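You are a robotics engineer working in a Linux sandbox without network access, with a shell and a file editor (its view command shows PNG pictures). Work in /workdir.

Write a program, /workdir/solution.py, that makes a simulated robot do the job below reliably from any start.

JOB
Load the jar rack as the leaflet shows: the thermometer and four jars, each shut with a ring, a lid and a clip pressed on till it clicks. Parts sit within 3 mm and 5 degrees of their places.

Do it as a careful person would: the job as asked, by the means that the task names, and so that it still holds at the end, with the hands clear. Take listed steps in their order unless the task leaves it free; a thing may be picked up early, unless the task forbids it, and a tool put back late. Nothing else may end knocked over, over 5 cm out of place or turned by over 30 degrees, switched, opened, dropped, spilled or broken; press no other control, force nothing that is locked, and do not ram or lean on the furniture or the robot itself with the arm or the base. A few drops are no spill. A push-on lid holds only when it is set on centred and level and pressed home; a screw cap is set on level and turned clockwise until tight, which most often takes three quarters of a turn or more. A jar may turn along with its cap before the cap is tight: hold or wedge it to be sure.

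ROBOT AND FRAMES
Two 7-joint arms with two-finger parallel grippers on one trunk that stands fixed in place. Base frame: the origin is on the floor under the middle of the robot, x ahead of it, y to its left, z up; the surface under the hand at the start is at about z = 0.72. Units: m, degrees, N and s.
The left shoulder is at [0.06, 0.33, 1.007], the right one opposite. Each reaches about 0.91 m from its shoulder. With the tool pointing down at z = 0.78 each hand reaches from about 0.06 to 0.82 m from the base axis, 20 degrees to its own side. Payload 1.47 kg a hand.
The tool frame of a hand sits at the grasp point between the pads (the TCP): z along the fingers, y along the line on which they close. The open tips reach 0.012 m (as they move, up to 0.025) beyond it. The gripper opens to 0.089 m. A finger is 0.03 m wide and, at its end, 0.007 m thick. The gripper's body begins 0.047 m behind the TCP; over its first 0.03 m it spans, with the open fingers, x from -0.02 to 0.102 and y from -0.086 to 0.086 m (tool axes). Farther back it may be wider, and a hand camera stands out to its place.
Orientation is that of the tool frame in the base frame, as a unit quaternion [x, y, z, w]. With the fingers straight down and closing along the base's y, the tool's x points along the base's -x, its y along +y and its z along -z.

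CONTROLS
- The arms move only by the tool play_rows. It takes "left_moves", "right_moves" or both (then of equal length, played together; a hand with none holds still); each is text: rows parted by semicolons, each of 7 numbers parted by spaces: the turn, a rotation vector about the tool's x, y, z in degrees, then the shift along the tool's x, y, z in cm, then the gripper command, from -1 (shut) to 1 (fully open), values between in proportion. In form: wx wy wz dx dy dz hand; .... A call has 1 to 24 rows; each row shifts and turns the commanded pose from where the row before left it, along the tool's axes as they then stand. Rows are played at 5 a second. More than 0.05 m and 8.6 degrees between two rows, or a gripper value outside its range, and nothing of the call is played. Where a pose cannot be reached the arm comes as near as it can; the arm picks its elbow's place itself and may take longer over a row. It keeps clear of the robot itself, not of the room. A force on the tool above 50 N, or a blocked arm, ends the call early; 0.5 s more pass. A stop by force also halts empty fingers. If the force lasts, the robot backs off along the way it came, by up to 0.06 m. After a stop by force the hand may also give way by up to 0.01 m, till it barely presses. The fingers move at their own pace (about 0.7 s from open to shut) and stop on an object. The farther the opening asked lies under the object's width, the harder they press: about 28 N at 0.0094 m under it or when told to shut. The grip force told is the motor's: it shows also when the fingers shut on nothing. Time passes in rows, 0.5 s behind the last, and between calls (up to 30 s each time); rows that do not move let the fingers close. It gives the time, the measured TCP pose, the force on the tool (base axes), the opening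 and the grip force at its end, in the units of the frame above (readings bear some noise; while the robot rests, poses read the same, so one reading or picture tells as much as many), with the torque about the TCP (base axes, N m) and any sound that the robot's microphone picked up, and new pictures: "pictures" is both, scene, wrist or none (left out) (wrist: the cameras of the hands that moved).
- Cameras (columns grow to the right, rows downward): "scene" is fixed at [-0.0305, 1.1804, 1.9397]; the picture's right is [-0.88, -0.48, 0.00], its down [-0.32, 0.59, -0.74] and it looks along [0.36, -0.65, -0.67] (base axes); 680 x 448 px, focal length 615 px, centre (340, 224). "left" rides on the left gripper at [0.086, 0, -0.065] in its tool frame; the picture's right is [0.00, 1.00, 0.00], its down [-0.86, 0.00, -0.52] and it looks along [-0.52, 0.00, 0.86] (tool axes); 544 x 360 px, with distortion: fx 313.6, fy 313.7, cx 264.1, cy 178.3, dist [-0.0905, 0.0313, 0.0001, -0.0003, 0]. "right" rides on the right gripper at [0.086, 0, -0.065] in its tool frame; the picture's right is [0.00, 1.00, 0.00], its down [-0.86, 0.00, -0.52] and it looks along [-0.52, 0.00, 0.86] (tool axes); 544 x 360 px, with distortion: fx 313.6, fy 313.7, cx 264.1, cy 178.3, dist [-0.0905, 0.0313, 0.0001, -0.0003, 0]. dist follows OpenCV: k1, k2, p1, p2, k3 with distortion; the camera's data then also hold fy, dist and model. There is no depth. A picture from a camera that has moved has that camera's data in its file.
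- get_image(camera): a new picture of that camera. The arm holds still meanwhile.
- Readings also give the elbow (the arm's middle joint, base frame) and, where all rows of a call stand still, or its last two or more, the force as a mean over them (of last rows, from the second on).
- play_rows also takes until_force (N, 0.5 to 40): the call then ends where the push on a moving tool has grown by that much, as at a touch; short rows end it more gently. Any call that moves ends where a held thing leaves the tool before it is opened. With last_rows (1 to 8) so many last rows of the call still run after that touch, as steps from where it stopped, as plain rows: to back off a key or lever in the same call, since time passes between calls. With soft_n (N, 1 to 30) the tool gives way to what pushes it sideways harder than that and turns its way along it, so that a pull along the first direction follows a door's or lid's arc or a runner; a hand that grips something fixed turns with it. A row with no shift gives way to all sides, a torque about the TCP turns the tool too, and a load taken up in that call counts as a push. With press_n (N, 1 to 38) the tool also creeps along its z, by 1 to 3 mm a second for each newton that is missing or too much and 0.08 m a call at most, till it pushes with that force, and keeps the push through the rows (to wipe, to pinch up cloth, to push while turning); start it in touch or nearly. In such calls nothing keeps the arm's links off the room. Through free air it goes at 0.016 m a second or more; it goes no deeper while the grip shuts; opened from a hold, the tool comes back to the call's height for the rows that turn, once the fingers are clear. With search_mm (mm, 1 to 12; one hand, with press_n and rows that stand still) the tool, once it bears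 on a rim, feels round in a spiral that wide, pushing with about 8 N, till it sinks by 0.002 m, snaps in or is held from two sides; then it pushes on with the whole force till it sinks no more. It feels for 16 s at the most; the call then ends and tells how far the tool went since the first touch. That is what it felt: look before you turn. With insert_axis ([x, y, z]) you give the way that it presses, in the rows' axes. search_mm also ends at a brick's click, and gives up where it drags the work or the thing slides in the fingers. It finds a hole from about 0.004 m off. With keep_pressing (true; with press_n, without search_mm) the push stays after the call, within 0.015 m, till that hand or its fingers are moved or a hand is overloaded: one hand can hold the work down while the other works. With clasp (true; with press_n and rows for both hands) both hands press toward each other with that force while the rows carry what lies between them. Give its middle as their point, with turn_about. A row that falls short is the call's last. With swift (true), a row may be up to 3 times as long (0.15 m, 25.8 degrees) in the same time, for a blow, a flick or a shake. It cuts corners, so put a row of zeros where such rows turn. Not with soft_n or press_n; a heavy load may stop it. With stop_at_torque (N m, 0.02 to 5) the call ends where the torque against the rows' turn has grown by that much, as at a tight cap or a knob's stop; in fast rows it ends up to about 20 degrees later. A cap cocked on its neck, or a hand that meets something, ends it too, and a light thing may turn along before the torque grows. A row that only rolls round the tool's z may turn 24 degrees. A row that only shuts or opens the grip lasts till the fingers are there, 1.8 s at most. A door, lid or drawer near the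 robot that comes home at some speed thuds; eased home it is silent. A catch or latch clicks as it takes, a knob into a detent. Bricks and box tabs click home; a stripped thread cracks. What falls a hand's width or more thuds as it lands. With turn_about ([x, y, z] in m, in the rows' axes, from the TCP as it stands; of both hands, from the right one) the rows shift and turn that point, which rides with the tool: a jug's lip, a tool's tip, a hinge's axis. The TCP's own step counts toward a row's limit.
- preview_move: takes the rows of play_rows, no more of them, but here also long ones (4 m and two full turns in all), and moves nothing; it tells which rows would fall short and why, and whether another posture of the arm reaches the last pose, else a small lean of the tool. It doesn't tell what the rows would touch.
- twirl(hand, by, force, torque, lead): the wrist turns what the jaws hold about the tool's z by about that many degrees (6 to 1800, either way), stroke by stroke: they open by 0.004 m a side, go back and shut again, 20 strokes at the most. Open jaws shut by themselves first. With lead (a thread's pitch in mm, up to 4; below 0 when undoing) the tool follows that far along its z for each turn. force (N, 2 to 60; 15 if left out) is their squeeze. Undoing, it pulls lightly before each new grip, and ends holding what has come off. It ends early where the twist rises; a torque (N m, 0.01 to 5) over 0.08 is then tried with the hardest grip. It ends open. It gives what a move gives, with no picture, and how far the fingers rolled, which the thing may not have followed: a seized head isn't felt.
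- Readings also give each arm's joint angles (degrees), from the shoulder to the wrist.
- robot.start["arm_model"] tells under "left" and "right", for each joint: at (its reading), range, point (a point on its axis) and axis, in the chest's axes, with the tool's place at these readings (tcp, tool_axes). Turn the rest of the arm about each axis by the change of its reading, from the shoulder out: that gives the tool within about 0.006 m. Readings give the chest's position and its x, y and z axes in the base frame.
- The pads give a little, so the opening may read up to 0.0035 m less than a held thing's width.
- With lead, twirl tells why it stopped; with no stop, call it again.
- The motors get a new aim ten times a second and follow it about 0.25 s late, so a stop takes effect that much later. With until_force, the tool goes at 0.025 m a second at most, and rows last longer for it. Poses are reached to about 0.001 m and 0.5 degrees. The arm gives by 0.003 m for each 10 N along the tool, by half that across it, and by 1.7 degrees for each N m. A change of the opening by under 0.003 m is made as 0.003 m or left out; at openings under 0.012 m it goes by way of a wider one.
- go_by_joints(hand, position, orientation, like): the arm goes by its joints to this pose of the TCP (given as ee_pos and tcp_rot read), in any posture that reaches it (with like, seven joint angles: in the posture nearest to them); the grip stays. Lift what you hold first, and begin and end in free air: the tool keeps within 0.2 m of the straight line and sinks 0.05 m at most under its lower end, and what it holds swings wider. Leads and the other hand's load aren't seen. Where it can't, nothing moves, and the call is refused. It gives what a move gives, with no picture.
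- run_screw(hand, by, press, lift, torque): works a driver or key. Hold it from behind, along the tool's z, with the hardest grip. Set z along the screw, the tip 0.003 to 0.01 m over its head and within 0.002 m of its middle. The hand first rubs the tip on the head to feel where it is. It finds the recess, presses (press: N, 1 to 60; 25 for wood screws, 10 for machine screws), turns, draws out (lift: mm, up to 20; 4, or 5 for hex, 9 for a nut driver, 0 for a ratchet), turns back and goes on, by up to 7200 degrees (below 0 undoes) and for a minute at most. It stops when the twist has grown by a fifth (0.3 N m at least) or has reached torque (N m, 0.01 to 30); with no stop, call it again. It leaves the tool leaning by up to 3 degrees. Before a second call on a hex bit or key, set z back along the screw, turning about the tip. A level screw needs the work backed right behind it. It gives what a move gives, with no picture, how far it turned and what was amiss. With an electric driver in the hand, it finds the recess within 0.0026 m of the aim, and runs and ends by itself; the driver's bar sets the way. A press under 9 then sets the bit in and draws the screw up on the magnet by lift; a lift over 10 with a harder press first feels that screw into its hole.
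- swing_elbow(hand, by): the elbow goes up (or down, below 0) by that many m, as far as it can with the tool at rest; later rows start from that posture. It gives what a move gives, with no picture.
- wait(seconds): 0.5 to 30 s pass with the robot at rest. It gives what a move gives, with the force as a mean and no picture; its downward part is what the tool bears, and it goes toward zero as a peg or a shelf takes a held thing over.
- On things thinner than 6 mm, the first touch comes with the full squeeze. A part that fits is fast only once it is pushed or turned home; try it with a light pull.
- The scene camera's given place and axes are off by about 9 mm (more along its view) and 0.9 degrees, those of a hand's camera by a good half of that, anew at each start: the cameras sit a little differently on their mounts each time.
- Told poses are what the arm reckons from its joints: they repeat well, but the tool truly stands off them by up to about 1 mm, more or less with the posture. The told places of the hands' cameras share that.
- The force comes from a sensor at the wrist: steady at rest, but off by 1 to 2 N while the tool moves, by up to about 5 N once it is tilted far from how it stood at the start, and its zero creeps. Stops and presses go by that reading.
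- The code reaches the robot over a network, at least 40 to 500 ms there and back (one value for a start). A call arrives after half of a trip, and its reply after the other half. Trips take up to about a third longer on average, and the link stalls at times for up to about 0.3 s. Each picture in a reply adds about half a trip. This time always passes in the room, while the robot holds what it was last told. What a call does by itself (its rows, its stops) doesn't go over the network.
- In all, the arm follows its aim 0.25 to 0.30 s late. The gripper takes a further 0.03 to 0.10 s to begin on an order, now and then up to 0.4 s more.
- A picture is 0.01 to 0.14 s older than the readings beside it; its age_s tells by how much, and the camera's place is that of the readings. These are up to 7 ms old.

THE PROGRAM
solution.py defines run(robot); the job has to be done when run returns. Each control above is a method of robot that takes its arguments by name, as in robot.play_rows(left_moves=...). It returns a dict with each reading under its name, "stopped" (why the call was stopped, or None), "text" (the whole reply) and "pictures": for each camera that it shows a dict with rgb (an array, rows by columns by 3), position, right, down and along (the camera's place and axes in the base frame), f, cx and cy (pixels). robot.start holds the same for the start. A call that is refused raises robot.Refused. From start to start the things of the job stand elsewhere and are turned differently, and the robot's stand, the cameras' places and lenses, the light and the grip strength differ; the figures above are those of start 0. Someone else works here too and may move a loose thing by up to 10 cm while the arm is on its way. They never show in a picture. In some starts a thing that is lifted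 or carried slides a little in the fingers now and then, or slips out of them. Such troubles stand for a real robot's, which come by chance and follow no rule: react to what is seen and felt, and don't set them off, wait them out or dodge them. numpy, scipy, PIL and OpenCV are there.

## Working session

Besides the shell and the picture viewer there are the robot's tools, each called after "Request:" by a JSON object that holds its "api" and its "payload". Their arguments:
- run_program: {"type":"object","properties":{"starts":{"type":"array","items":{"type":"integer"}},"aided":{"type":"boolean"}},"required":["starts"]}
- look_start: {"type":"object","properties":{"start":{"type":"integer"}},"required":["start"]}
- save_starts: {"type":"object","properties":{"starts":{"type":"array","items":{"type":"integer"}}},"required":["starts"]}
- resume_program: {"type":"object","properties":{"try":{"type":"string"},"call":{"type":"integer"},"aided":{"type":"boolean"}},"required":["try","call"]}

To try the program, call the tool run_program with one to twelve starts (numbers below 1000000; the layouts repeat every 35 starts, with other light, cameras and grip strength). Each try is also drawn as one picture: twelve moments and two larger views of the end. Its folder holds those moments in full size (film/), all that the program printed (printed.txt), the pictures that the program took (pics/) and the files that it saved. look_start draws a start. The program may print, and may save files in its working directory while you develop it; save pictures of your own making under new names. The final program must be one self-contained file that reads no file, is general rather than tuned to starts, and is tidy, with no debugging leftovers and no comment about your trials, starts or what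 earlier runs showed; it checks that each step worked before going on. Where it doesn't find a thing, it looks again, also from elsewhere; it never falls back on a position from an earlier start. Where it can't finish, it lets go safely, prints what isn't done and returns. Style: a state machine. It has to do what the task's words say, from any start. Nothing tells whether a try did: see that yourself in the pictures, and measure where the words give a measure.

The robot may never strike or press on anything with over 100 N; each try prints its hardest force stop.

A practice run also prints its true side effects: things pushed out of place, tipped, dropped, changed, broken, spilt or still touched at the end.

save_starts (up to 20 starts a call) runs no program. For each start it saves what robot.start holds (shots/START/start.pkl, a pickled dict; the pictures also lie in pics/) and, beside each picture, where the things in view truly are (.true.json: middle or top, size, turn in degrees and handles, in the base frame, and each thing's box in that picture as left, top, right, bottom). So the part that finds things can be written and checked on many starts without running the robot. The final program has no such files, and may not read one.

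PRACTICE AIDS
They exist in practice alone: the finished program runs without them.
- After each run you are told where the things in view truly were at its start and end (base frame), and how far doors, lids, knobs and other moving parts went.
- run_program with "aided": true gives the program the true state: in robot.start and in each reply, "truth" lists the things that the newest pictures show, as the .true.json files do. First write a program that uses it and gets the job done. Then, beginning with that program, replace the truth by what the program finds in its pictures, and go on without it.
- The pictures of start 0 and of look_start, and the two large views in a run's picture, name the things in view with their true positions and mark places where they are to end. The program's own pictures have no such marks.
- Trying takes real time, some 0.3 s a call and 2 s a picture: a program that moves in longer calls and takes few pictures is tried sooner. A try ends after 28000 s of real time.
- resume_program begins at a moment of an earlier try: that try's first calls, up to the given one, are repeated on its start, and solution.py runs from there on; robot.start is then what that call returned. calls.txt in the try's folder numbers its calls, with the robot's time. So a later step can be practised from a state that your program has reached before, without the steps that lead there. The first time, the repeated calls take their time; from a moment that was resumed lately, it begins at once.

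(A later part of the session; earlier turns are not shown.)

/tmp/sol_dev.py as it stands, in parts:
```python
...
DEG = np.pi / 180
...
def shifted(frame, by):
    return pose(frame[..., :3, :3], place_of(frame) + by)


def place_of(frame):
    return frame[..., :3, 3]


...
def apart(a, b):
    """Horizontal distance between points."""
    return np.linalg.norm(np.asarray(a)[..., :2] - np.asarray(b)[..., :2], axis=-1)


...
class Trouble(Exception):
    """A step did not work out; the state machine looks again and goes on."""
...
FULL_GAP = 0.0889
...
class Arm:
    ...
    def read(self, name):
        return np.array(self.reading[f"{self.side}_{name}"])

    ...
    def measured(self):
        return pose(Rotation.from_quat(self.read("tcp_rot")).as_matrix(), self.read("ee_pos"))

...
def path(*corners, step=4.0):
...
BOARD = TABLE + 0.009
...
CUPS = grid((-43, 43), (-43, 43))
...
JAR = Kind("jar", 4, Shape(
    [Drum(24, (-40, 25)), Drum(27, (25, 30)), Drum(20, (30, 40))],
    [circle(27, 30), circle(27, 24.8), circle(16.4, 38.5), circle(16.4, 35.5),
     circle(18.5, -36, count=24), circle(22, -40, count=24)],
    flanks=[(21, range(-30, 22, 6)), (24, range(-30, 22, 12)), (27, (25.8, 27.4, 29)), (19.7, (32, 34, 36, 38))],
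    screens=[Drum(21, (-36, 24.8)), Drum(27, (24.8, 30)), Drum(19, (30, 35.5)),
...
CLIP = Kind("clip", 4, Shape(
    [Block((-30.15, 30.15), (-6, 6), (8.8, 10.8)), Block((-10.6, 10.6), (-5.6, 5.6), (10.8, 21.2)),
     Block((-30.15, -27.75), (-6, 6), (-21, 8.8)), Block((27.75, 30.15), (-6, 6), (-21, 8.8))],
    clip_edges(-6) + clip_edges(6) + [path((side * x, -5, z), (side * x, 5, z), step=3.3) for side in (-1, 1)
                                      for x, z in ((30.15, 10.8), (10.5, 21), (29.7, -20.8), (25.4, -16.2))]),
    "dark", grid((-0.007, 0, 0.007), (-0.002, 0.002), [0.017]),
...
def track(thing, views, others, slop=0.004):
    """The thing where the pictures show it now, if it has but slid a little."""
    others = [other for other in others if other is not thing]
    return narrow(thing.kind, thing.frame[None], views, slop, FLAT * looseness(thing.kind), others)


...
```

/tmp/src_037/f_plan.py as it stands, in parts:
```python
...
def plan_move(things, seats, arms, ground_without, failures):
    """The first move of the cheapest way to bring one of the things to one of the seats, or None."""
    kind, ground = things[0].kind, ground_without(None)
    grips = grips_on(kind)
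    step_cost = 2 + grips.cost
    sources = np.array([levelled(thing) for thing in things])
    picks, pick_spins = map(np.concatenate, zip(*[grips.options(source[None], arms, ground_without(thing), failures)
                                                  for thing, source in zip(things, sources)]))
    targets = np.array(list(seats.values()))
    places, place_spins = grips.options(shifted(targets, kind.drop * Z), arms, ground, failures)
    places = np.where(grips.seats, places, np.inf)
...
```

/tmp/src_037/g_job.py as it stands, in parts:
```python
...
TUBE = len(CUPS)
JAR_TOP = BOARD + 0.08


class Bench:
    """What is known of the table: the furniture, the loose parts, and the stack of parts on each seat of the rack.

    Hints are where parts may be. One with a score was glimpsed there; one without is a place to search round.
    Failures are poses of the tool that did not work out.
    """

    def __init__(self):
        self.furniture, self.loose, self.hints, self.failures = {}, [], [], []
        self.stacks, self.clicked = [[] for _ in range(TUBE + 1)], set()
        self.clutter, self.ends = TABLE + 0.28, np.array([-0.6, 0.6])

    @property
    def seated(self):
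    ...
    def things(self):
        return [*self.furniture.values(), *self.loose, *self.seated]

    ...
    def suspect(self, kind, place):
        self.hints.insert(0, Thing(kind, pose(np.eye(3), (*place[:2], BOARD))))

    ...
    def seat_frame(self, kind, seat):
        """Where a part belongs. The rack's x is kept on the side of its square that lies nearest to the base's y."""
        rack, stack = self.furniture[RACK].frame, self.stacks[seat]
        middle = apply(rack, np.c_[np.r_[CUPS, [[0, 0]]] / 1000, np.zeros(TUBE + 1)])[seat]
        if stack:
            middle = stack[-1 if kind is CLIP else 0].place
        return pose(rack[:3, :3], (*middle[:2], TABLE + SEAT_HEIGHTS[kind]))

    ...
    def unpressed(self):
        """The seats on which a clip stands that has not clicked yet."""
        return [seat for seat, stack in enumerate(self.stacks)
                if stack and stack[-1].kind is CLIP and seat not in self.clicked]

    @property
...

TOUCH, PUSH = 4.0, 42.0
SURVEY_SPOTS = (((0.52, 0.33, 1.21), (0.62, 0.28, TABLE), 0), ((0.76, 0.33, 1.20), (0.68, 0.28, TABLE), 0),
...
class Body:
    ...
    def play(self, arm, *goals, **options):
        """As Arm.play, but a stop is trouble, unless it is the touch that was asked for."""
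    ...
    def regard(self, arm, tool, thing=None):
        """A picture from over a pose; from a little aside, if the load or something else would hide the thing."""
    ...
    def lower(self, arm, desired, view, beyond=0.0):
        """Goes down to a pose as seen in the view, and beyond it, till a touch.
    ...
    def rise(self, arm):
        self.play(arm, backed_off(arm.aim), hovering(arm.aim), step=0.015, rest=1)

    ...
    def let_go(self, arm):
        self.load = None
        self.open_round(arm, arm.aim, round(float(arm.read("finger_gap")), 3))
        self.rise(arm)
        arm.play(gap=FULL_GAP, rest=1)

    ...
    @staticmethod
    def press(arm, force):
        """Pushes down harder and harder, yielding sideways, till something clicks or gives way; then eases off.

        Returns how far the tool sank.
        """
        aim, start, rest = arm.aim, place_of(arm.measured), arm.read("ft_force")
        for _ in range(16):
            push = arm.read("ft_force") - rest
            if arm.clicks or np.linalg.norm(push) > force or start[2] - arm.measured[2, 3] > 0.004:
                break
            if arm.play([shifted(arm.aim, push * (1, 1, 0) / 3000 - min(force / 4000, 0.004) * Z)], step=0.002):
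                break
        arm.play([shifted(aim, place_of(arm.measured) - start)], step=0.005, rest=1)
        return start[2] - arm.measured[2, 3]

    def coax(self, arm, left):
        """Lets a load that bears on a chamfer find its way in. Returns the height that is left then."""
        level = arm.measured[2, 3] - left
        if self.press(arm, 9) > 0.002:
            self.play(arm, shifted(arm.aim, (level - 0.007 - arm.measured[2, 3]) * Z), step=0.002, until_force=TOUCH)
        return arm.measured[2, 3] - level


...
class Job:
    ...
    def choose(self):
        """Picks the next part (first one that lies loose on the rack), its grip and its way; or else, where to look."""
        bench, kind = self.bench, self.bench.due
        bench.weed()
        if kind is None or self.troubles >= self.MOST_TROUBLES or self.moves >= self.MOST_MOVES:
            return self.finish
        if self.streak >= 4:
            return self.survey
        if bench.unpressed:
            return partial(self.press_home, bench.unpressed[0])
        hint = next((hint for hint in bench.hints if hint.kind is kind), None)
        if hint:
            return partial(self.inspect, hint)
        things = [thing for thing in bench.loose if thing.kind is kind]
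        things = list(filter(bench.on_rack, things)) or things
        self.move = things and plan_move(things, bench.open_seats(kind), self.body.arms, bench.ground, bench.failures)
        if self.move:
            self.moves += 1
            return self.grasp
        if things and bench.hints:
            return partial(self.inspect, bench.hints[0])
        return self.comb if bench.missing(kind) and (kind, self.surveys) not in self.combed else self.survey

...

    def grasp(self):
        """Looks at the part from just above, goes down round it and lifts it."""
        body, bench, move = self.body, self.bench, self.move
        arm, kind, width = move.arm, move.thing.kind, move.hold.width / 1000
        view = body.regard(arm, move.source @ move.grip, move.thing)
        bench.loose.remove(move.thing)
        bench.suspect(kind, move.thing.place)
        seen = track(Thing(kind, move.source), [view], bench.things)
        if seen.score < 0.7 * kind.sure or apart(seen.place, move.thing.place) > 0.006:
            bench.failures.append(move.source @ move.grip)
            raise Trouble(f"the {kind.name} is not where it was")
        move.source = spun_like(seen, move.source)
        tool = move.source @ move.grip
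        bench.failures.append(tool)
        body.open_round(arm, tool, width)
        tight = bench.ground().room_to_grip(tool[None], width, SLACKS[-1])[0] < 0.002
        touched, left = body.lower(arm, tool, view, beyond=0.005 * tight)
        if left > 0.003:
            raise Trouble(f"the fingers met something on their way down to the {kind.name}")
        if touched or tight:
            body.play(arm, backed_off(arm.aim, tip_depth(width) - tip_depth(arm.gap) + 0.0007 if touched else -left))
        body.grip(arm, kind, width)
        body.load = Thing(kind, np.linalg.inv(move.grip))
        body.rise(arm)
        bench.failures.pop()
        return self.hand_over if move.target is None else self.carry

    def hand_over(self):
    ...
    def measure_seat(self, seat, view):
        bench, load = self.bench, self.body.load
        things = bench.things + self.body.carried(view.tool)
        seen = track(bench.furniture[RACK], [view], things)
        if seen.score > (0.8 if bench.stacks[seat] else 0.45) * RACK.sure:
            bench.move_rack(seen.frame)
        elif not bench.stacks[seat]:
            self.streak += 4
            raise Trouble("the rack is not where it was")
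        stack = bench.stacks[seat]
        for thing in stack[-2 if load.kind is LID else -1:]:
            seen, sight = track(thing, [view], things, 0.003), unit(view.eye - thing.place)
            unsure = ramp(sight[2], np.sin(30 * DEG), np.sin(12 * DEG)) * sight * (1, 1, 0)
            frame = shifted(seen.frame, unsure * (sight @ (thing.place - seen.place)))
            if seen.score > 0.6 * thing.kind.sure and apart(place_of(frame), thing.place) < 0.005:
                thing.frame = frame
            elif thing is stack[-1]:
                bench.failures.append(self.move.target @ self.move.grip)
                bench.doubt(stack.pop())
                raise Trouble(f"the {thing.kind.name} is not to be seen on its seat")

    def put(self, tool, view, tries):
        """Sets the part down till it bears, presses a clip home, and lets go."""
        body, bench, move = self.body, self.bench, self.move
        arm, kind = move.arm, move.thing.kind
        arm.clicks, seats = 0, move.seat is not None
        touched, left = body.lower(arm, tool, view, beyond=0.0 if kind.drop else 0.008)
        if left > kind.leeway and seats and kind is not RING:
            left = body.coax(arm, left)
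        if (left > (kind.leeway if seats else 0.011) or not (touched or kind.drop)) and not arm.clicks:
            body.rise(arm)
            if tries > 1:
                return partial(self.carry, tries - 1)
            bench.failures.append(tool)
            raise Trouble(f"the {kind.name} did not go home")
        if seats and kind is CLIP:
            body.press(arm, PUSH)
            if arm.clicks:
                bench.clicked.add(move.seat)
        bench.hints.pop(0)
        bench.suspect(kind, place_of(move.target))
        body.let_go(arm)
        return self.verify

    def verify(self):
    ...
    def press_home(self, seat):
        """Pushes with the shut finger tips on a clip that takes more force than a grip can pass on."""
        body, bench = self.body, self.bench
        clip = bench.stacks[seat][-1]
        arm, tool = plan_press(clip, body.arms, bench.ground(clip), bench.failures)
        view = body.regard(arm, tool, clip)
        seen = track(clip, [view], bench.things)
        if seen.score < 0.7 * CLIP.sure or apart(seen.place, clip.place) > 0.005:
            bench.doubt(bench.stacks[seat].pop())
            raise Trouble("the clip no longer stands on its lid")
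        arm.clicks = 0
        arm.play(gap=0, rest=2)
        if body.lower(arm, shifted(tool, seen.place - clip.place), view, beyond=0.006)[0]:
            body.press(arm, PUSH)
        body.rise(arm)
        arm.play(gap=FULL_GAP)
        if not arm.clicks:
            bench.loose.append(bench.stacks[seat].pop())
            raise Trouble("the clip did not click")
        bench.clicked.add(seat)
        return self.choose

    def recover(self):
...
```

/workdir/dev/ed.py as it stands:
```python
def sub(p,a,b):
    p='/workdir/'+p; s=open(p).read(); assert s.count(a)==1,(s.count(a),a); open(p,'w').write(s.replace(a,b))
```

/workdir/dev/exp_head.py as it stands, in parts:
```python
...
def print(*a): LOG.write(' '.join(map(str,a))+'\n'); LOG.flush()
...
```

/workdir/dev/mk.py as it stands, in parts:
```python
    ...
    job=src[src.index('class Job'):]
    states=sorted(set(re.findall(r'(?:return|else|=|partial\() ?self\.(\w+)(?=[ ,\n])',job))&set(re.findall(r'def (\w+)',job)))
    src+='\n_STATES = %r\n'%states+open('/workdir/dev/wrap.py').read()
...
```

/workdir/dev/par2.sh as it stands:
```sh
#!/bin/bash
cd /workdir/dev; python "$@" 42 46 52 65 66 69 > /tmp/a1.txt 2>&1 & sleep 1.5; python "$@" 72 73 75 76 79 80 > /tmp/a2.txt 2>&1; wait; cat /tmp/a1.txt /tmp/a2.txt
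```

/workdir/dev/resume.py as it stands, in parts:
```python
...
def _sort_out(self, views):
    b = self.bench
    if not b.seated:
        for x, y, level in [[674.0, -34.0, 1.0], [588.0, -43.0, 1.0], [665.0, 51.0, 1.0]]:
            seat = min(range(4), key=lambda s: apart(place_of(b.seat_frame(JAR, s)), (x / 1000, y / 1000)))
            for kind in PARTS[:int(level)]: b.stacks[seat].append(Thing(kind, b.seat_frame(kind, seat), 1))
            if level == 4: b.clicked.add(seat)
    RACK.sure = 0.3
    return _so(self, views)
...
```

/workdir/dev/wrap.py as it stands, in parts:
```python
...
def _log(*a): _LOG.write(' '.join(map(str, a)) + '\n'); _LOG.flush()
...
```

```bash
cd /workdir; cat dev/ed.py; cat > /tmp/e1.py <<'E'
import sys; sys.path.insert(0,'/workdir/dev')
from ed import sub
G='src/g_job.py'
sub('src/f_plan.py','kind, ground = things[0].kind, ground_without(None)','kind, ground = things[0].kind, ground_without(things[0] if len(things) == 1 else None)')
sub(G,'''    Failures are poses of the tool that did not work out.
''','''    Failures are poses of the tool that did not work out; misses are offsets at which a seat's clip did not click.
''')
sub(G,'''        self.stacks, self.clicked = [[] for _ in range(TUBE + 1)], set()
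''','''        self.stacks, self.misses, self.clicked = [[] for _ in range(TUBE + 1)], [[] for _ in CUPS], set()
''')
sub(G,'''        """The seats on which a clip stands that has not clicked yet."""
        return [seat for seat, stack in enumerate(self.stacks)
                if stack and stack[-1].kind is CLIP and seat not in self.clicked]
''','''        """The seats on which a clip stands that has not clicked yet, but still may."""
        return [seat for seat, stack in enumerate(self.stacks) if stack and stack[-1].kind is CLIP
                and seat not in self.clicked and len(self.misses[seat]) < 2 * len(CLIP_OFFSETS)]
''')
sub(G,'''JAR_TOP = BOARD + 0.08
''','''JAR_TOP = BOARD + 0.08
CLIP_OFFSETS = np.array([0, -1.5, 1.5, -3, 3]) / 1000
''')
sub(G,'TOUCH, PUSH = 4.0, 42.0','TOUCH, PUSH = 4.0, 36.0')
sub(G,'''    def press(arm, force):
        """Pushes down harder and harder, yielding sideways, till something clicks or gives way; then eases off.

        Returns how far the tool sank.
        """
        aim, start, rest = arm.aim, place_of(arm.measured), arm.read("ft_force")
        for _ in range(16):
            push = arm.read("ft_force") - rest
            if arm.clicks or np.linalg.norm(push) > force or start[2] - arm.measured[2, 3] > 0.004:
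                break
            if arm.play([shifted(arm.aim, push * (1, 1, 0) / 3000 - min(force / 4000, 0.004) * Z)], step=0.002):
                break
''','''    def press(arm, force, yielding=False):
        """Pushes down harder and harder till something clicks or gives way; then eases off.

        Sideways the tool yields, or else keeps its place against the arm's bending. Returns how far it sank.
        """
        aim, start, rest, bend = arm.aim, place_of(arm.measured), arm.read("ft_force"), 0
        for _ in range(20):
            push, back = arm.read("ft_force") - rest, start - place_of(arm.measured)
            if arm.clicks or np.linalg.norm(push) > force or back[2] > 0.004:
                break
            bend += back / 2
            aside = push / 3000 if yielding else back + bend
            if arm.play([shifted(arm.aim, aside * (1, 1, 0) - min(force / 4000, 0.003) * Z)], step=0.002):
                break
''')
sub(G,'if self.press(arm, 9) > 0.002:','if self.press(arm, 9, yielding=True) > 0.002:')
sub(G,'things = list(filter(bench.on_rack, things)) or things','things = list(filter(bench.on_rack, things))[:1] or things')
sub(G,'''            self.moves += 1
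            return self.grasp
''','''            self.moves += 1
            return partial(self.grasp, self.lift)
''')
sub(G,'''    def grasp(self):
        """Looks at the part from just above, goes down round it and lifts it."""
''','''    def grasp(self, then):
        """Looks at the part from just above, goes down round it and grips it."""
''')
sub(G,'''        body.rise(arm)
        bench.failures.pop()
        return self.hand_over if move.target is None else self.carry
''','''        return then

    def lift(self):
        self.body.rise(self.move.arm)
        self.bench.failures.pop()
        return self.hand_over if self.move.target is None else self.carry
''')
sub(G,'np.sin(30 * DEG), np.sin(12 * DEG))','np.sin(50 * DEG), np.sin(20 * DEG))')
sub(G,'"""Sets the part down till it bears, presses a clip home, and lets go."""','"""Sets the part down till it bears."""')
sub(G,'''        if seats and kind is CLIP:
            body.press(arm, PUSH)
            if arm.clicks:
                bench.clicked.add(move.seat)
        bench.hints.pop(0)
        bench.suspect(kind, place_of(move.target))
        body.let_go(arm)
        return self.verify
''','''        return self.release

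    def release(self):
        """Lets go; a clip on its seat is first pressed as hard as the grip allows."""
        body, bench, move = self.body, self.bench, self.move
        if move.seat is not None and move.thing.kind is CLIP:
            body.press(move.arm, PUSH)
            if move.arm.clicks:
                bench.clicked.add(move.seat)
        bench.hints.pop(0)
        bench.suspect(move.thing.kind, place_of(move.target))
        body.let_go(move.arm)
        return self.verify
''')
sub(G,'''        arm.clicks = 0
        arm.play(gap=0, rest=2)
        if body.lower(arm, shifted(tool, seen.place - clip.place), view, beyond=0.006)[0]:
            body.press(arm, PUSH)
        body.rise(arm)
        arm.play(gap=FULL_GAP)
        if not arm.clicks:
            bench.loose.append(bench.stacks[seat].pop())
            raise Trouble("the clip did not click")
        bench.clicked.add(seat)
        return self.choose
''','''        tool, clip.frame, arm.clicks = shifted(tool, seen.place - clip.place), seen.frame, 0
        arm.play(gap=0, rest=2)
        if body.lower(arm, tool, view, beyond=0.006)[0]:
            body.press(arm, PUSH)
        body.rise(arm)
        arm.play(gap=FULL_GAP, rest=1)
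        if not arm.clicks:
            return partial(self.aim_clip, seat, body.regard(arm, tool, clip))
        bench.clicked.add(seat)
        return self.choose

    def aim_clip(self, seat, view):
        """A clip only clicks over its jar's axis. Plans to shift it to the lid's middle, or beside it if that failed."""
        bench, misses = self.bench, self.bench.misses[seat]
        lid, clip = bench.stacks[seat][-2:]
        for thing in clip, lid:
            seen = track(thing, [view], bench.things)
            if seen.score > 0.6 * thing.kind.sure:
                thing.frame = seen.frame
        across = clip.frame[:3, 1] * np.sign(clip.frame[0, 1])
        misses.append(across @ (clip.place - lid.place))
        offset = min(CLIP_OFFSETS, key=lambda offset: sum(abs(offset - miss) < 0.00075 for miss in misses))
        target = shifted(clip.frame, (offset - misses[-1]) * across)
        bench.loose.append(bench.stacks[seat].pop())
        self.move = plan_move([clip], {seat: target}, self.body.arms, bench.ground, bench.failures)
        if not self.move or self.move.seat is None:
            raise Trouble("the clip did not click")
        return partial(self.grasp, self.shift_clip)

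    def shift_clip(self):
        """Moves the clip across its lid, just clear of it."""
        body, move, arm = self.body, self.move, self.move.arm
        self.bench.failures.pop()
        clear, arm.clicks = shifted(arm.aim, 0.003 * Z), 0
        body.play(arm, clear, shifted(clear, place_of(move.target) - move.thing.place), step=0.002, rest=1)
        body.play(arm, shifted(arm.aim, -0.008 * Z), step=0.002, until_force=TOUCH)
        return self.release
''')
E
python /tmp/e1.py; awk 'length>120' src/*.py; cat dev/wrap.py
```

```text
def sub(p,a,b):
    p='/workdir/'+p; s=open(p).read(); assert s.count(a)==1,(s.count(a),a); open(p,'w').write(s.replace(a,b))
        """A clip only clicks over its jar's axis. Plans to shift it to the lid's middle, or beside it if that failed."""


# ======== dev wrapper (not part of the final program)
import pickle, time as _time, traceback
_MT = 9
_LOG = open('log.txt', 'w'); _S = dict(n=0, t=0.0, truth=[], job=None, depth=0, cpu=_time.process_time())
_NAMES = {'jar rack': 'rack', 'cherry jar': 'jar', 'rubber sealing ring': 'ring', 'glass jar lid': 'lid', 'preserving thermometer': 'thermometer', 'spring clip': 'clip'}
np.set_printoptions(precision=1, suppress=True, linewidth=200)
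def _log(*a): _LOG.write(' '.join(map(str, a)) + '\n'); _LOG.flush()
def _desc(t):
    if t is None: return 'None'
    s = '%s %.2f (%.1f %.1f %.1f) t%.1f' % (t.kind.name[:5], t.score, *(1000 * t.place), tilt_of(t.frame) / DEG)
    if not t.kind.spins: s += ' y%.1f' % (np.arctan2(t.frame[1, 0], t.frame[0, 0]) / DEG)
    tr = [x for x in _S['truth'] if _NAMES.get(x['name']) == t.kind.name and apart(x['centre'], t.place) < .02 and abs(x['centre'][2] - t.place[2]) < .04]
    if tr: s += ' ERR %s t%s y%s' % (1000 * (t.place - tr[0]['centre']), tr[0]['tilt'], tr[0]['yaw'])
    return s
def _wrapfit(name):
    f = globals()[name]
    def g(*a, **k):
        _S['depth'] += name in ('refit', 'find_parts', 'find_furniture')
        try: r = f(*a, **k)
        finally: _S['depth'] -= name in ('refit', 'find_parts', 'find_furniture')
        if _S['depth'] == 0 and r is not None:
            for t in (r[:6] if isinstance(r, list) else [r]):
                _log('    ', name, _desc(t)); _S.setdefault('fits', []).append((_S.get('pic'), name, t.kind.name, t.frame.copy(), t.score))
        return r
    globals()[name] = g
for _n in ('narrow', 'refit', 'find_parts', 'find_furniture'): _wrapfit(_n)
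class _Spy:
    def __init__(s, r): s.r = r; s.start = r.start; s.Refused = r.Refused
    def __getattr__(s, name):
        def g(**k):
            _S['n'] += 1
            try: r = getattr(s.r, name)(**k)
            except s.r.Refused as e: _log('  REFUSED', name, e); raise
            _S['t'] = r.get('t', _S['t'])
            if r.get('truth'): _S['truth'] = r['truth']
            if name == 'get_image':
                p = dict(r['pictures'][k['camera']]); _S['pic'] = _S['n']; cv2.imwrite('v%04d.jpg' % _S['n'], p.pop('rgb')[..., ::-1], [1, 95])
                j = _S['job']; arm = [a for a in j.body.arms if a.side == k['camera']][0]; l = j.body.lenses[arm]
                _S.setdefault('pics', {})[_S['n']] = dict(pic=p, side=arm.side, gap=float(arm.read('finger_gap')), mount=l.mount.copy(), table=l.table, truth=r.get('truth'), aim=arm.aim.copy(), things=[(t.kind.name, t.frame.copy()) for t in j.bench.things], load=j.body.load and (j.body.load.kind.name, j.body.load.frame))
                _log('  #%d look %s' % (_S['n'], arm.side), np.round(arm.joints / DEG).astype(int))
            else:
                side = k.get('hand') or ('left' if 'left_moves' in k else 'right')
                notes = [l for l in r['text'].split('\n') if any(w in l for w in ('heard', 'short', 'left the', 'slid', 'slip'))]
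                mv = k.get(side + '_moves', '')
                if name != 'play_rows' or r['stopped'] or notes or 'until_force' in k or _S.get('loud') or float(r[side + '_grip_force']) > .25 and mv.count(';') < 3:
                    _log('  #%d %s %s' % (_S['n'], name, k.get('by', '')), 1000 * np.array(r[side + '_ee_pos']), 'F', np.array(r[side + '_ft_force']), 'gap %.1f/%.2f %.2fN' % (1000 * r[side + '_finger_gap'], (float(mv.split()[-1]) + 1) * 44.45 if mv else 0, r[side + '_grip_force']), (r['stopped'] or '')[:60], *[n[:90] for n in notes])
            return r
        return g
def _wrapstate(name):
    f = getattr(Job, name)
    def g(self, *a):
        _S['job'] = self
        _log('%s #%d t=%.0f cpu=%.0f' % (name.upper(), _S['n'], _S['t'], _time.process_time() - _S['cpu']))
        try: r = f(self, *a)
        except Trouble as e: _log('  TROUBLE', e); raise
        except Exception: _log('  TROUBLE EXC', traceback.format_exc()); raise
        finally: pickle.dump(dict(pics=_S.get('pics'), fits=_S.get('fits')), open('dev.pkl', 'wb'))
        m = self.move
        if name == 'choose' and m and r == self.grasp and m.target is None: _log('  MOVE', _desc(m.thing), m.arm.side, 'HANDOVER')
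        elif name == 'choose' and m and r == self.grasp:
            tl = lambda f: round(np.arccos(np.clip(-(f @ m.grip)[2, 2], -1, 1)) / DEG * np.sign((f @ m.grip)[2, 0] + 1e-6))
            _log('  MOVE', _desc(m.thing), m.arm.side, 'hold', HOLDS[m.thing.kind].index(m.hold), '%d>%d' % (tl(m.source), tl(m.target)), 'seat', m.seat, 1000 * place_of(m.target), 't%.0f' % (tilt_of(m.target) / DEG), 'held', 1000 * place_of(np.linalg.inv(m.grip)))
        return r
    g.__name__ = name; setattr(Job, name, g)
for _n in _STATES: _wrapstate(_n)
_ml = measure_load
def measure_load(load, view, hold):
    r = _ml(load, view, hold)
    if r: _log('    load', 1000 * r.place, 'change', 1000 * (r.place - load.place), rotvec(r.frame[:3, :3] @ load.frame[:3, :3].T) / DEG)
    return r
_lower = Body.lower
def _lo(self, *a, **k):
    r = _lower(self, *a, **k); _log('    left', np.round(1000 * r[1], 1), 'touch' * r[0]); return r
Body.lower = _lo
def run(robot):
    Job.MOST_TROUBLES = _MT
    try: Job(_Spy(robot)).run()
    except Exception: _log(traceback.format_exc()); print(traceback.format_exc()[-600:])
    _log('END t=%.0f' % _S['t'])
```

```bash
cd /workdir; ls shots; cat runs/037_start164/printed.txt | head -30; sed -n 355,400p runs/037_start164/calls.txt | cut -c1-150
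```

```text
0
1
10
11
12
13
14
15
16
17
18
19
2
20
21
22
23
24
25
26
27
28
29
3
30
31
32
33
34
35
36
37
38
39
4
5
59
6
7
8
88
9
Trouble: the jar is not where it was.
Trouble: the clip did not click.
Trouble: the clip did not click.
Trouble: the clip did not click.
Trouble: the clip did not click.
Trouble: the clip did not click.
Trouble: the clip did not click.
Trouble: the clip did not click.
Trouble: the clip did not click.
Not done: clip, thermometer.
355 738.3 s play_rows
356 739.5 s play_rows
357 741.5 s play_rows
358 746.2 s play_rows
359 746.2 s get_image
360 747.8 s play_rows
361 752.4 s play_rows
362 753.6 s play_rows
363 754.8 s play_rows
364 756.1 s play_rows
365 757.3 s play_rows
366 758.5 s play_rows
367 759.7 s play_rows
368 761.0 s play_rows
369 762.6 s play_rows
370 763.6 s play_rows
371 765.6 s play_rows
372 766.6 s play_rows
373 768.0 s play_rows
374 768.1 s get_image
375 774.0 s play_rows
376 775.7 s play_rows
377 779.9 s play_rows
378 780.0 s get_image
379 781.8 s play_rows
380 782.8 s play_rows
381 787.3 s play_rows
382 788.5 s play_rows
383 789.8 s play_rows
384 791.0 s play_rows
385 792.2 s play_rows
386 793.4 s play_rows
387 794.6 s play_rows
388 795.9 s play_rows
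389 797.1 s play_rows
390 798.3 s play_rows
391 800.0 s play_rows
392 801.0 s play_rows
393 803.0 s play_rows
394 804.7 s play_rows
395 807.8 s play_rows
396 807.9 s get_image
397 809.3 s play_rows
398 810.3 s play_rows
399 814.0 s play_rows
400 815.3 s play_rows
```

```bash
cd /workdir; python - <<'E'
import sys; sys.path.insert(0,'/workdir/dev')
from ed import sub
sub('src/g_job.py','''"""A clip only clicks over its jar's axis. Plans to shift it to the lid's middle, or beside it if that failed."""''','''"""A clip only clicks over its jar's axis: plans to shift it to the lid's middle, or else a little beside."""''')
sub('dev/mk.py',r"(?:return|else|=|partial\()",r"(?:return|else|=|partial\(|grasp,)")
sub('dev/mk.py',r"(?=[ ,\n])",r"(?=[ ,)\n])")
sub('dev/wrap.py',"if name == 'choose' and m and r == self.grasp and m.target is None","go = getattr(r, 'func', 0) == self.grasp\n        if name == 'aim_clip': _log('    misses', [list(np.round(1000 * np.array(x), 1)) for x in self.bench.misses])\n        if go and m.target is None")
sub('dev/wrap.py',"elif name == 'choose' and m and r == self.grasp:","elif go:")
E
awk 'length>120' src/*.py; python dev/mk.py; ls runs/037_start164 runs/037_start164/film | head -40; python dev/clean.py 037_start164 560 790 2>&1 | tail -40
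```

```text
['aim_clip', 'carry', 'choose', 'comb', 'finish', 'grasp', 'hand_over', 'inspect', 'press_home', 'put', 'recover', 'release', 'search', 'sort_out', 'survey', 'verify']
runs/037_start164:
calls.txt
film
film.png
pics
printed.txt
solution.py

runs/037_start164/film:
00_0s.png
01_36s.png
02_137s.png
03_202s.png
04_320s.png
05_445s.png
06_699s.png
07_963s.png
08_1207s.png
09_1418s.png
10_1775s.png
11_2067s.png
#278 t563 316_l (583 318 839) L13 | #280 t566 318_l (538 356 836) L10 | #282 t574 320_l (639 230 839) L13 | #284 t578 322_l (665 187 838) L13
#286 t586 325_l (785 273 839) L13 | #288 t589 327_l (758 216 832) L27 | #290 t596 329_l (740 332 849) L13 | #292 t600 331_l (740 384 848) L13
#295 t620 335_l (668 201 827) L0 | #302 t633 342_l (459 251 819) L0 | #309 t645 349_l (459 252 818) L0 | #312 t651 352_l (455 243 815) L60
#320 t667 361_l (718 -21 887) L30 | #332 t684 373_l (719 -19 887) L29 | #334 t698 376_l (556 326 824) L0 | #341 t711 383_l (451 237 815) L0
#348 t722 390_l (450 236 816) L0 | #352 t732 394_l (457 246 817) L49 | #359 t746 402_l (723 -109 891) L39 | #374 t768 417_l (726 -105 880) L40
#378 t780 422_r (751 -99 929) L20
```

Request:
{"api": "save_starts", "payload": {"starts": [145,164]}}

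```text
shots/145: start.pkl, pics/000_scene.true.json, pics/000_right.true.json, pics/000_left.true.json
shots/164: start.pkl, pics/000_scene.true.json, pics/000_right.true.json, pics/000_left.true.json
```

```bash
cd /workdir; sed -n 290,297p runs/037_start164/calls.txt
python - <<'E'
import sys; sys.path.insert(0,'/workdir/dev')
from ed import sub
sub('dev/mkres.py',"seat = min(range(4), key=lambda s: apart(place_of(b.seat_frame(JAR, s)), (x / 1000, y / 1000)))","seat = int(y) if x == 0 else min(range(4), key=lambda s: apart(place_of(b.seat_frame(JAR, s)), (x / 1000, y / 1000)))")
sub('dev/mk.py',r"(?:return|else|=|partial\(|grasp,) ?self",r"(?:return|else|=|partial\(|grasp,) ?self")
s=open('/workdir/dev/mk.py').read()
print(s)
E
cat > dev/bias.py <<'E'

_sf, _nput = Bench.seat_frame, {}
def _seat_frame(self, kind, seat):
    f = _sf(self, kind, seat)
    return shifted(f, (0.003, -0.003, 0.0022, -0.0022, 0)[seat] * f[:3, 1] * np.sign(f[0, 1])) if kind is CLIP else f
Bench.seat_frame = _seat_frame
E
python dev/mkres.py 164 "0,0,3;0,1,3;0,2,3;0,3,3"; python dev/mk.py resume.py bias.py
```

```text
290 596.8 s get_image
291 600.1 s play_rows
292 600.2 s get_image
293 619.1 s play_rows
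294 619.9 s play_rows
295 620.0 s get_image
296 621.4 s play_rows
297 622.5 s play_rows
# mk.py [final] : builds solution.py
import sys,glob,re
src=''.join(open(p).read() for p in sorted(glob.glob('/workdir/src/[a-z]_*.py')))
if sys.argv[1:2]!=['final']:
    job=src[src.index('class Job'):]
    states=sorted(set(re.findall(r'(?:return|else|=|partial\(|grasp,) ?self\.(\w+)(?=[ ,)\n])',job))&set(re.findall(r'def (\w+)',job)))
    src+='\n_STATES = %r\n'%states+open('/workdir/dev/wrap.py').read()
    for extra in sys.argv[1:]: src+=open('/workdir/dev/'+extra).read()
    print(states)
open('/workdir/solution.py','w').write(src); compile(src,'s','exec')

['aim_clip', 'carry', 'choose', 'comb', 'finish', 'grasp', 'hand_over', 'inspect', 'press_home', 'put', 'recover', 'release', 'search', 'sort_out', 'survey', 'verify']
```

```bash
cd /workdir; sed -i "s/|grasp,) ?self/|(?<=grasp),) ?self/" dev/mk.py; python dev/mk.py resume.py bias.py
```

```text
['aim_clip', 'carry', 'choose', 'comb', 'finish', 'grasp', 'hand_over', 'inspect', 'lift', 'press_home', 'put', 'recover', 'release', 'search', 'shift_clip', 'sort_out', 'survey', 'verify']
```

Request:
{"api": "resume_program", "payload": {"try": "037_start164", "call": 294, "aided": true}}

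```text
start 164: the program ran to its end; ended at 1325 s after 358 calls; force stops 0; side effects: none; picture: runs/041_start164/film.png
truly, at the start (base frame, m): jar rack middle [0.697, -0.064, 0.751], turned 94.0 degrees; cherry jar middle [0.671, -0.418, 0.769], turned 90.0 degrees; rubber sealing ring middle [0.756, -0.428, 0.74], turned 90.0 degrees; glass jar lid middle [0.723, 0.122, 0.737], turned 90.0 degrees; cherry jar middle [0.661, -0.315, 0.769], turned 18.0 degrees; rubber sealing ring middle [0.756, -0.365, 0.74], turned 90.0 degrees; glass jar lid middle [0.723, 0.207, 0.737], turned 90.0 degrees; cherry jar middle [0.578, -0.447, 0.769], turned 159.0 degrees; rubber sealing ring middle [0.756, -0.302, 0.74], turned 90.0 degrees; glass jar lid middle [0.584, 0.114, 0.737], turned 55.0 degrees; cherry jar middle [0.545, -0.354, 0.769], turned -46.0 degrees; rubber sealing ring middle [0.756, -0.239, 0.74], turned 90.0 degrees; glass jar lid middle [0.542, 0.201, 0.736], turned 7.0 degrees; preserving thermometer middle [0.601, -0.243, 0.798], turned 90.0 degrees; spring clip middle [0.789, 0.248, 0.735], turned -144.0 degrees; spring clip middle [0.765, 0.359, 0.732], turned -82.0 degrees
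truly, at the end (base frame, m): jar rack middle [0.697, -0.064, 0.751], turned 94.0 degrees; cherry jar middle [0.656, -0.11, 0.769], turned 130.0 degrees; rubber sealing ring middle [0.655, -0.11, 0.8], turned -125.0 degrees; glass jar lid middle [0.65, -0.024, 0.81], turned 63.0 degrees; cherry jar middle [0.736, -0.018, 0.769], turned -97.0 degrees; rubber sealing ring middle [0.649, -0.024, 0.8], turned 175.0 degrees; glass jar lid middle [0.744, -0.105, 0.81], turned -5.0 degrees; cherry jar middle [0.743, -0.105, 0.769], turned -173.0 degrees; rubber sealing ring middle [0.743, -0.105, 0.8], turned 33.0 degrees; glass jar lid middle [0.737, -0.018, 0.81], turned 14.0 degrees; cherry jar middle [0.649, -0.024, 0.769], turned 0.0 degrees; rubber sealing ring middle [0.737, -0.017, 0.8], turned 66.0 degrees; glass jar lid middle [0.655, -0.11, 0.81], turned 130.0 degrees; preserving thermometer middle [0.697, -0.065, 0.798], turned 104.0 degrees; spring clip middle [0.656, -0.11, 0.81], turned 93.0 degrees; spring clip middle [0.649, -0.024, 0.81], turned 93.0 degrees
Trouble: the clip is not where it was.
The rack is loaded.
```

```bash
cd /workdir; grep -n "MOVE\|TROUBLE\|misses\|snap\|^PRESS_HOME\|^AIM\|^SHIFT\|^RELEASE\|END" runs/041_start164/log.txt | cut -c1-190
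```

```text
52:  MOVE clip 0.72 (658.0 211.5 735.0) t90.0 y52.0 left hold 2 0>0 seat None [452.  238.5 726. ] t90 held [-0.  15.  22.9]
70:RELEASE #63 t=792 cpu=65
76:  MOVE clip 0.56 (452.3 238.7 726.0) t90.0 y150.3 left hold 1 50>-40 seat 2 [740.  -17.5 811. ] t0 held [-9.9  0.  21.5]
96:RELEASE #79 t=823 cpu=67
110:PRESS_HOME #93 t=838 cpu=68
131:AIM_CLIP #117 t=877 cpu=68
134:    misses [[], [], [np.float64(3.5)], []]
135:  MOVE clip 0.57 (739.7 -16.2 811.0) t0.0 y94.7 right hold 1 20>20 seat 2 [736.3 -16.5 811. ] t0 held [ 1.  -0.  17.9]
142:SHIFT_CLIP #123 t=887 cpu=69
144:RELEASE #125 t=890 cpu=69
150:  #131 play_rows  [730.5 -18.8 828.3] F [ 2.   0.1 15.3] gap 60.0/50.80 23.30N  heard: snap
156:  MOVE clip 0.66 (557.3 324.1 735.0) t90.0 y57.7 left hold 1 0>0 seat None [452.  238.5 726. ] t90 held [ 3.  -0.  20.7]
174:RELEASE #149 t=938 cpu=77
180:  MOVE clip 0.64 (452.8 238.7 726.0) t90.0 y150.1 left hold 1 50>-40 seat 0 [ 747.6 -103.1  811. ] t0 held [-9.9 -0.  21.5]
201:RELEASE #167 t=974 cpu=79
216:PRESS_HOME #182 t=990 cpu=80
237:AIM_CLIP #206 t=1028 cpu=80
240:    misses [[np.float64(3.7)], [], [np.float64(3.5)], []]
241:  MOVE clip 0.62 (748.5 -104.8 811.0) t0.0 y-85.5 right hold 1 20>20 seat 0 [ 744.8 -105.1  811. ] t0 held [ 1.  -0.  17.9]
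248:SHIFT_CLIP #212 t=1039 cpu=81
250:RELEASE #214 t=1043 cpu=81
256:  #220 play_rows  [ 736.7 -106.   829.1] F [-5.9  3.8 16.8] gap 60.0/50.80 24.20N  heard: snap
262:  MOVE clip 0.60 (791.0 247.4 735.0) t90.0 y-143.7 ERR [ 2.  -0.6  0. ] t90 y-144.0 left hold 1 -30>60 seat None [464.  262.5 741. ] t0 held [ 6.6  0.  22.2]
266:  TROUBLE the clip is not where it was
282:  MOVE clip 0.64 (791.3 247.4 735.0) t90.0 y-143.7 ERR [ 2.3 -0.6  0. ] t90 y-144.0 left hold 1 20>20 seat None [464.  262.5 726. ] t90 held [-6.8  0.  19.7]
300:RELEASE #248 t=1125 cpu=108
306:  MOVE clip 0.58 (463.7 262.7 726.0) t90.0 y150.1 ERR [ 0.7 -0.3  0. ] t90 y150.0 left hold 1 60>-30 seat 1 [ 655.9 -110.4  811. ] t0 held [-13.5   0.   16.2]
326:RELEASE #264 t=1154 cpu=110
333:  #271 play_rows  [ 636.9 -110.4  817.2] F [ 1.9 -2.5 17.8] gap 60.4/50.80 24.00N  heard: snap
339:  MOVE clip 0.56 (767.1 359.9 732.9) t86.3 y-82.0 ERR [2.1 0.9 0.9] t89 y-82.0 left hold 2 -12>0 seat None [464.  262.5 726. ] t90 held [ 0.  15.  22.9]
357:RELEASE #289 t=1204 cpu=117
363:  MOVE clip 0.58 (464.3 262.2 726.0) t90.0 y-29.2 ERR [ 1.3 -0.8  0. ] t90 y150.0 left hold 1 60>-30 seat 3 [650.6 -24.  811. ] t0 held [-13.5   0.   16.2]
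383:RELEASE #305 t=1234 cpu=119
397:PRESS_HOME #319 t=1249 cpu=119
411:  #334 play_rows  [650.3 -23.5 856.2] F [ 0.2 -0.9 25.5] gap 0.0/0.00 21.90N  heard: snap
419:  MOVE therm 0.49 (600.9 -242.5 798.0) t0.0 ERR [-0.1  0.5 -0. ] t0 y90.0 right hold 0 10>10 seat 4 [698.3 -64.3 798. ] t0 held [-10.2   0.   77.1]
438:RELEASE #352 t=1314 cpu=124
445:END t=1325
```

```bash
cd /workdir; sed -n '88,152p;383,413p' runs/041_start164/log.txt | cut -c1-150
```

```text
     narrow clip 0.63 (741.3 -16.5 879.9) t2.5 y95.0
    load [-9.8 -0.  21.3] change [ 0.1 -0.  -0.1] [-0.4 -0.1  0.3]
     narrow rack 0.19 (700.0 -64.3 720.0) t0.0 y94.1 ERR [  3.   -0.3 -31. ] t0 y94.0
     narrow lid 0.35 (739.9 -18.3 809.7) t0.0 ERR [ 2.9 -0.3 -0.3] t0 y14.0
PUT #77 t=817 cpu=67
  #78 play_rows  [720.1 -18.8 890.5] F [-0.3  0.1 -0.2] gap 60.0/50.80 22.90N 
  #79 play_rows  [719.6 -18.7 821. ] F [ 0.  -0.3  0.7] gap 60.0/50.80 23.30N stopped in row 14 (left hand): the force on the tool changed
    left -0.7 touch
RELEASE #79 t=823 cpu=67
  #80 play_rows  [720.  -18.8 820.9] F [-1.1  0.5  4. ] gap 60.0/50.80 23.10N 
  #81 play_rows  [720.  -18.9 820.8] F [-0.8  1.2  6.8] gap 60.0/50.80 23.50N 
  #82 play_rows  [720.2 -19.3 820.6] F [-0.3  1.   9.2] gap 60.0/50.80 23.00N 
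  #83 play_rows  [720.  -19.2 820.6] F [ 1.5  0.1 11.6] gap 60.0/50.80 23.10N 
  #84 play_rows  [719.9 -19.2 820.5] F [ 2.  -0.1 14.4] gap 60.0/50.80 23.30N 
  #85 play_rows  [719.  -18.5 820.7] F [ 2.3 -1.7 16.8] gap 60.0/50.80 23.50N 
  #86 play_rows  [719.5 -18.9 820.5] F [ 2.  -1.4 19.9] gap 60.0/50.80 23.50N 
  #87 play_rows  [717.9 -18.  814.2] F [ 1.5 -1.7 17.1] gap 60.4/50.80 23.70N 
VERIFY #91 t=837 cpu=67
  #93 look left [  23   42   12   83  -58   34 -102]
     narrow clip 0.45 (737.9 -17.9 811.0) t0.0 y94.0
     narrow clip 0.57 (740.5 -17.5 809.6) t1.1 y94.7
CHOOSE #93 t=838 cpu=68
PRESS_HOME #93 t=838 cpu=68
  #97 look right [ 13  48  17  60  -7  54 -19]
     narrow clip 0.37 (738.8 -16.6 811.0) t0.0 y94.8
  #98 play_rows  [740.9 -13.4 930.1] F [-0.4 -0.8 -0.3] gap 0.0/0.00 23.30N 
  #99 play_rows  [741.5 -15.4 930.1] F [-0.4 -0.3 -0.2] gap 0.0/0.00 22.40N 
  #100 play_rows  [742.6 -15.2 859.5] F [-0.3 -0.8  0.6] gap 0.0/0.00 21.70N stopped in row 14 (right hand): the force on the tool change
    left -0.4 touch
  #101 play_rows  [743.  -14.9 859.4] F [-1.  -1.1  3.9] gap 0.0/0.00 21.40N 
  #102 play_rows  [742.8 -14.9 859.4] F [ 0.  -1.1  5.6] gap 0.0/0.00 21.90N 
  #103 play_rows  [742.7 -14.9 859.4] F [-0.1 -0.5  8.2] gap 0.0/0.00 22.40N 
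  #104 play_rows  [742.6 -15.  859.4] F [-0.1  0.1 10.8] gap 0.0/0.00 21.60N 
  #105 play_rows  [742.7 -15.2 859.4] F [-1.2  0.8 13.7] gap 0.0/0.00 22.30N 
  #106 play_rows  [742.6 -15.1 859.4] F [-1.8 -0.1 16.7] gap 0.0/0.00 22.20N 
  #107 play_rows  [742.7 -15.3 859.4] F [-3.   0.5 19.6] gap 0.0/0.00 22.30N 
  #108 play_rows  [742.7 -15.4 859.4] F [-2.8  0.7 22. ] gap 0.0/0.00 22.10N 
  #109 play_rows  [742.7 -15.3 859.3] F [-3.4 -0.2 25.1] gap 0.0/0.00 22.30N 
  #110 play_rows  [742.8 -15.4 859.3] F [-3.8 -0.1 27.6] gap 0.0/0.00 22.50N 
  #111 play_rows  [742.7 -15.5 859.3] F [-3.1 -0.2 30.5] gap 0.0/0.00 21.70N 
  #112 play_rows  [743.6 -15.6 859.7] F [-0.9 -0.9  1.3] gap 0.0/0.00 22.20N stopped in row 2 (right hand): the arm was blocked; the comm
  #113 play_rows  [743.5 -14.9 859.2] F [-0.6 -0.3  1.9] gap 0.0/0.00 22.30N 
  #117 look right [ 13  48  17  61  -6  54 -19]
AIM_CLIP #117 t=877 cpu=68
     narrow clip 0.36 (739.7 -16.2 811.0) t0.0 y94.7
     narrow lid 0.39 (736.3 -17.6 809.7) t0.0 ERR [ 0.3  0.4 -0.3] t0 y14.0
    misses [[], [], [np.float64(3.5)], []]
  MOVE clip 0.57 (739.7 -16.2 811.0) t0.0 y94.7 right hold 1 20>20 seat 2 [736.3 -16.5 811. ] t0 held [ 1.  -0.  17.9]
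GRASP #117 t=877 cpu=69
  #119 look right [ 26  46   1  68 -10  48  28]
     narrow clip 0.45 (740.1 -17.0 811.0) t0.0 y94.5
  #122 play_rows  [734.  -18.1 827.8] F [-0.7 -0.2 -0.4] gap 80.9/80.30 0.00N 
    left -0.4 
  #123 play_rows  [734.  -18.1 827.9] F [-0.7 -0.2 -0.4] gap 60.0/50.80 22.90N 
SHIFT_CLIP #123 t=887 cpu=69
  #125 play_rows  [730.6 -18.5 829.9] F [-0.3 -0.1  0.3] gap 60.0/50.80 23.10N stopped in row 5 (right hand): the force on the tool changed
RELEASE #125 t=890 cpu=69
  #126 play_rows  [730.5 -18.5 829.8] F [-0.3  0.2  3. ] gap 60.0/50.80 23.00N 
  #127 play_rows  [731.1 -18.2 829.6] F [-0.6 -0.9  6.1] gap 60.0/50.80 23.20N 
  #128 play_rows  [731.4 -18.3 829.3] F [-0.7 -0.6  8.9] gap 60.0/50.80 23.20N 
  #129 play_rows  [731.2 -18.3 829.1] F [ 0.1 -0.6 11.2] gap 60.0/50.80 23.10N 
  #130 play_rows  [730.9 -18.3 828.9] F [ 0.4 -0.2 12.8] gap 60.0/50.80 23.50N 
  #131 play_rows  [730.5 -18.8 828.3] F [ 2.   0.1 15.3] gap 60.0/50.80 23.30N  heard: snap
VERIFY #135 t=902 cpu=69
  #137 look right [ 26  45   0  70 -10  47  28]
RELEASE #305 t=1234 cpu=119
  #306 play_rows  [631.7 -26.  819.8] F [ 0.2 -0.3  3.8] gap 60.0/50.80 23.40N 
  #307 play_rows  [632.7 -26.7 819.8] F [-1.5  0.   7.1] gap 60.0/50.80 23.10N 
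  #308 play_rows  [632.8 -26.5 819.6] F [-0.9 -0.4 10. ] gap 60.0/50.80 24.10N 
  #309 play_rows  [632.8 -25.8 819.4] F [ 0.  -1.6 12.8] gap 60.0/50.80 23.40N 
  #310 play_rows  [632.3 -25.4 819.2] F [ 1.  -1.8 14.8] gap 60.0/50.80 23.50N 
  #311 play_rows  [632.1 -25.6 819. ] F [ 1.6 -2.  17.5] gap 60.0/50.80 23.70N 
  #312 play_rows  [632.4 -25.7 818.6] F [-0.5 -1.  21.1] gap 60.0/50.80 23.80N 
  #313 play_rows  [629.9 -23.9 807.8] F [ 1.3 -3.2 13. ] gap 60.8/50.80 24.80N 
VERIFY #317 t=1248 cpu=119
  #319 look left [  17   33   23   96  -52   39 -105]
     narrow clip 0.50 (651.6 -23.6 811.0) t0.0 y92.6 ERR [ 2.6  0.4 -1. ] t0 y93.0
     narrow clip 0.55 (650.9 -23.7 811.2) t2.7 y92.5 ERR [ 1.9  0.3 -0.8] t0 y93.0
CHOOSE #319 t=1249 cpu=119
PRESS_HOME #319 t=1249 cpu=119
  #323 look right [ 25  43   4  61  -2  75 -31]
     narrow clip 0.47 (650.3 -22.9 811.0) t0.0 y92.1 ERR [ 1.3  1.1 -1. ] t0 y93.0
  #324 play_rows  [652.9 -24.  928.1] F [ 0.8 -0.7 -0.6] gap 0.0/0.00 23.10N 
  #325 play_rows  [650.6 -23.8 928.4] F [ 0.9 -0.2 -0.4] gap 0.0/0.00 23.10N 
  #326 play_rows  [650.7 -23.2 857.6] F [ 0.7 -0.5 -0.1] gap 0.0/0.00 22.90N stopped in row 13 (right hand): the force on the tool change
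    left 0.1 touch
  #327 play_rows  [650.7 -23.2 857.4] F [0.7 0.  3.4] gap 0.0/0.00 22.10N 
  #328 play_rows  [651.5 -23.1 857.4] F [-1.  -0.8  7.1] gap 0.0/0.00 21.80N 
  #329 play_rows  [651.3 -23.1 857.3] F [ 0.2 -0.9 10.6] gap 0.0/0.00 21.60N 
  #330 play_rows  [651.1 -23.1 857.3] F [ 0.7 -1.2 14.1] gap 0.0/0.00 21.80N 
  #331 play_rows  [651.  -23.1 857.2] F [ 0.6 -1.2 17. ] gap 0.0/0.00 21.60N 
  #332 play_rows  [650.5 -23.1 857.2] F [ 1.5 -0.9 19.7] gap 0.0/0.00 22.40N 
  #333 play_rows  [650.5 -23.  857. ] F [ 0.5 -1.5 22.2] gap 0.0/0.00 21.80N 
  #334 play_rows  [650.3 -23.5 856.2] F [ 0.2 -0.9 25.5] gap 0.0/0.00 21.90N  heard: snap
CHOOSE #337 t=1282 cpu=119
INSPECT #337 t=1282 cpu=119
```

```bash
cd /workdir; python dev/mk.py final; awk 'length>120' solution.py; python -m pyflakes solution.py 2>/dev/null; grep -n "truth\|open(\|pickle\|imwrite" solution.py; wc -l solution.py; cp solution.py /tmp/solution_042.py; rm -rf /tmp/src_042; cp -r src /tmp/src_042
```

```text
2179 solution.py
```

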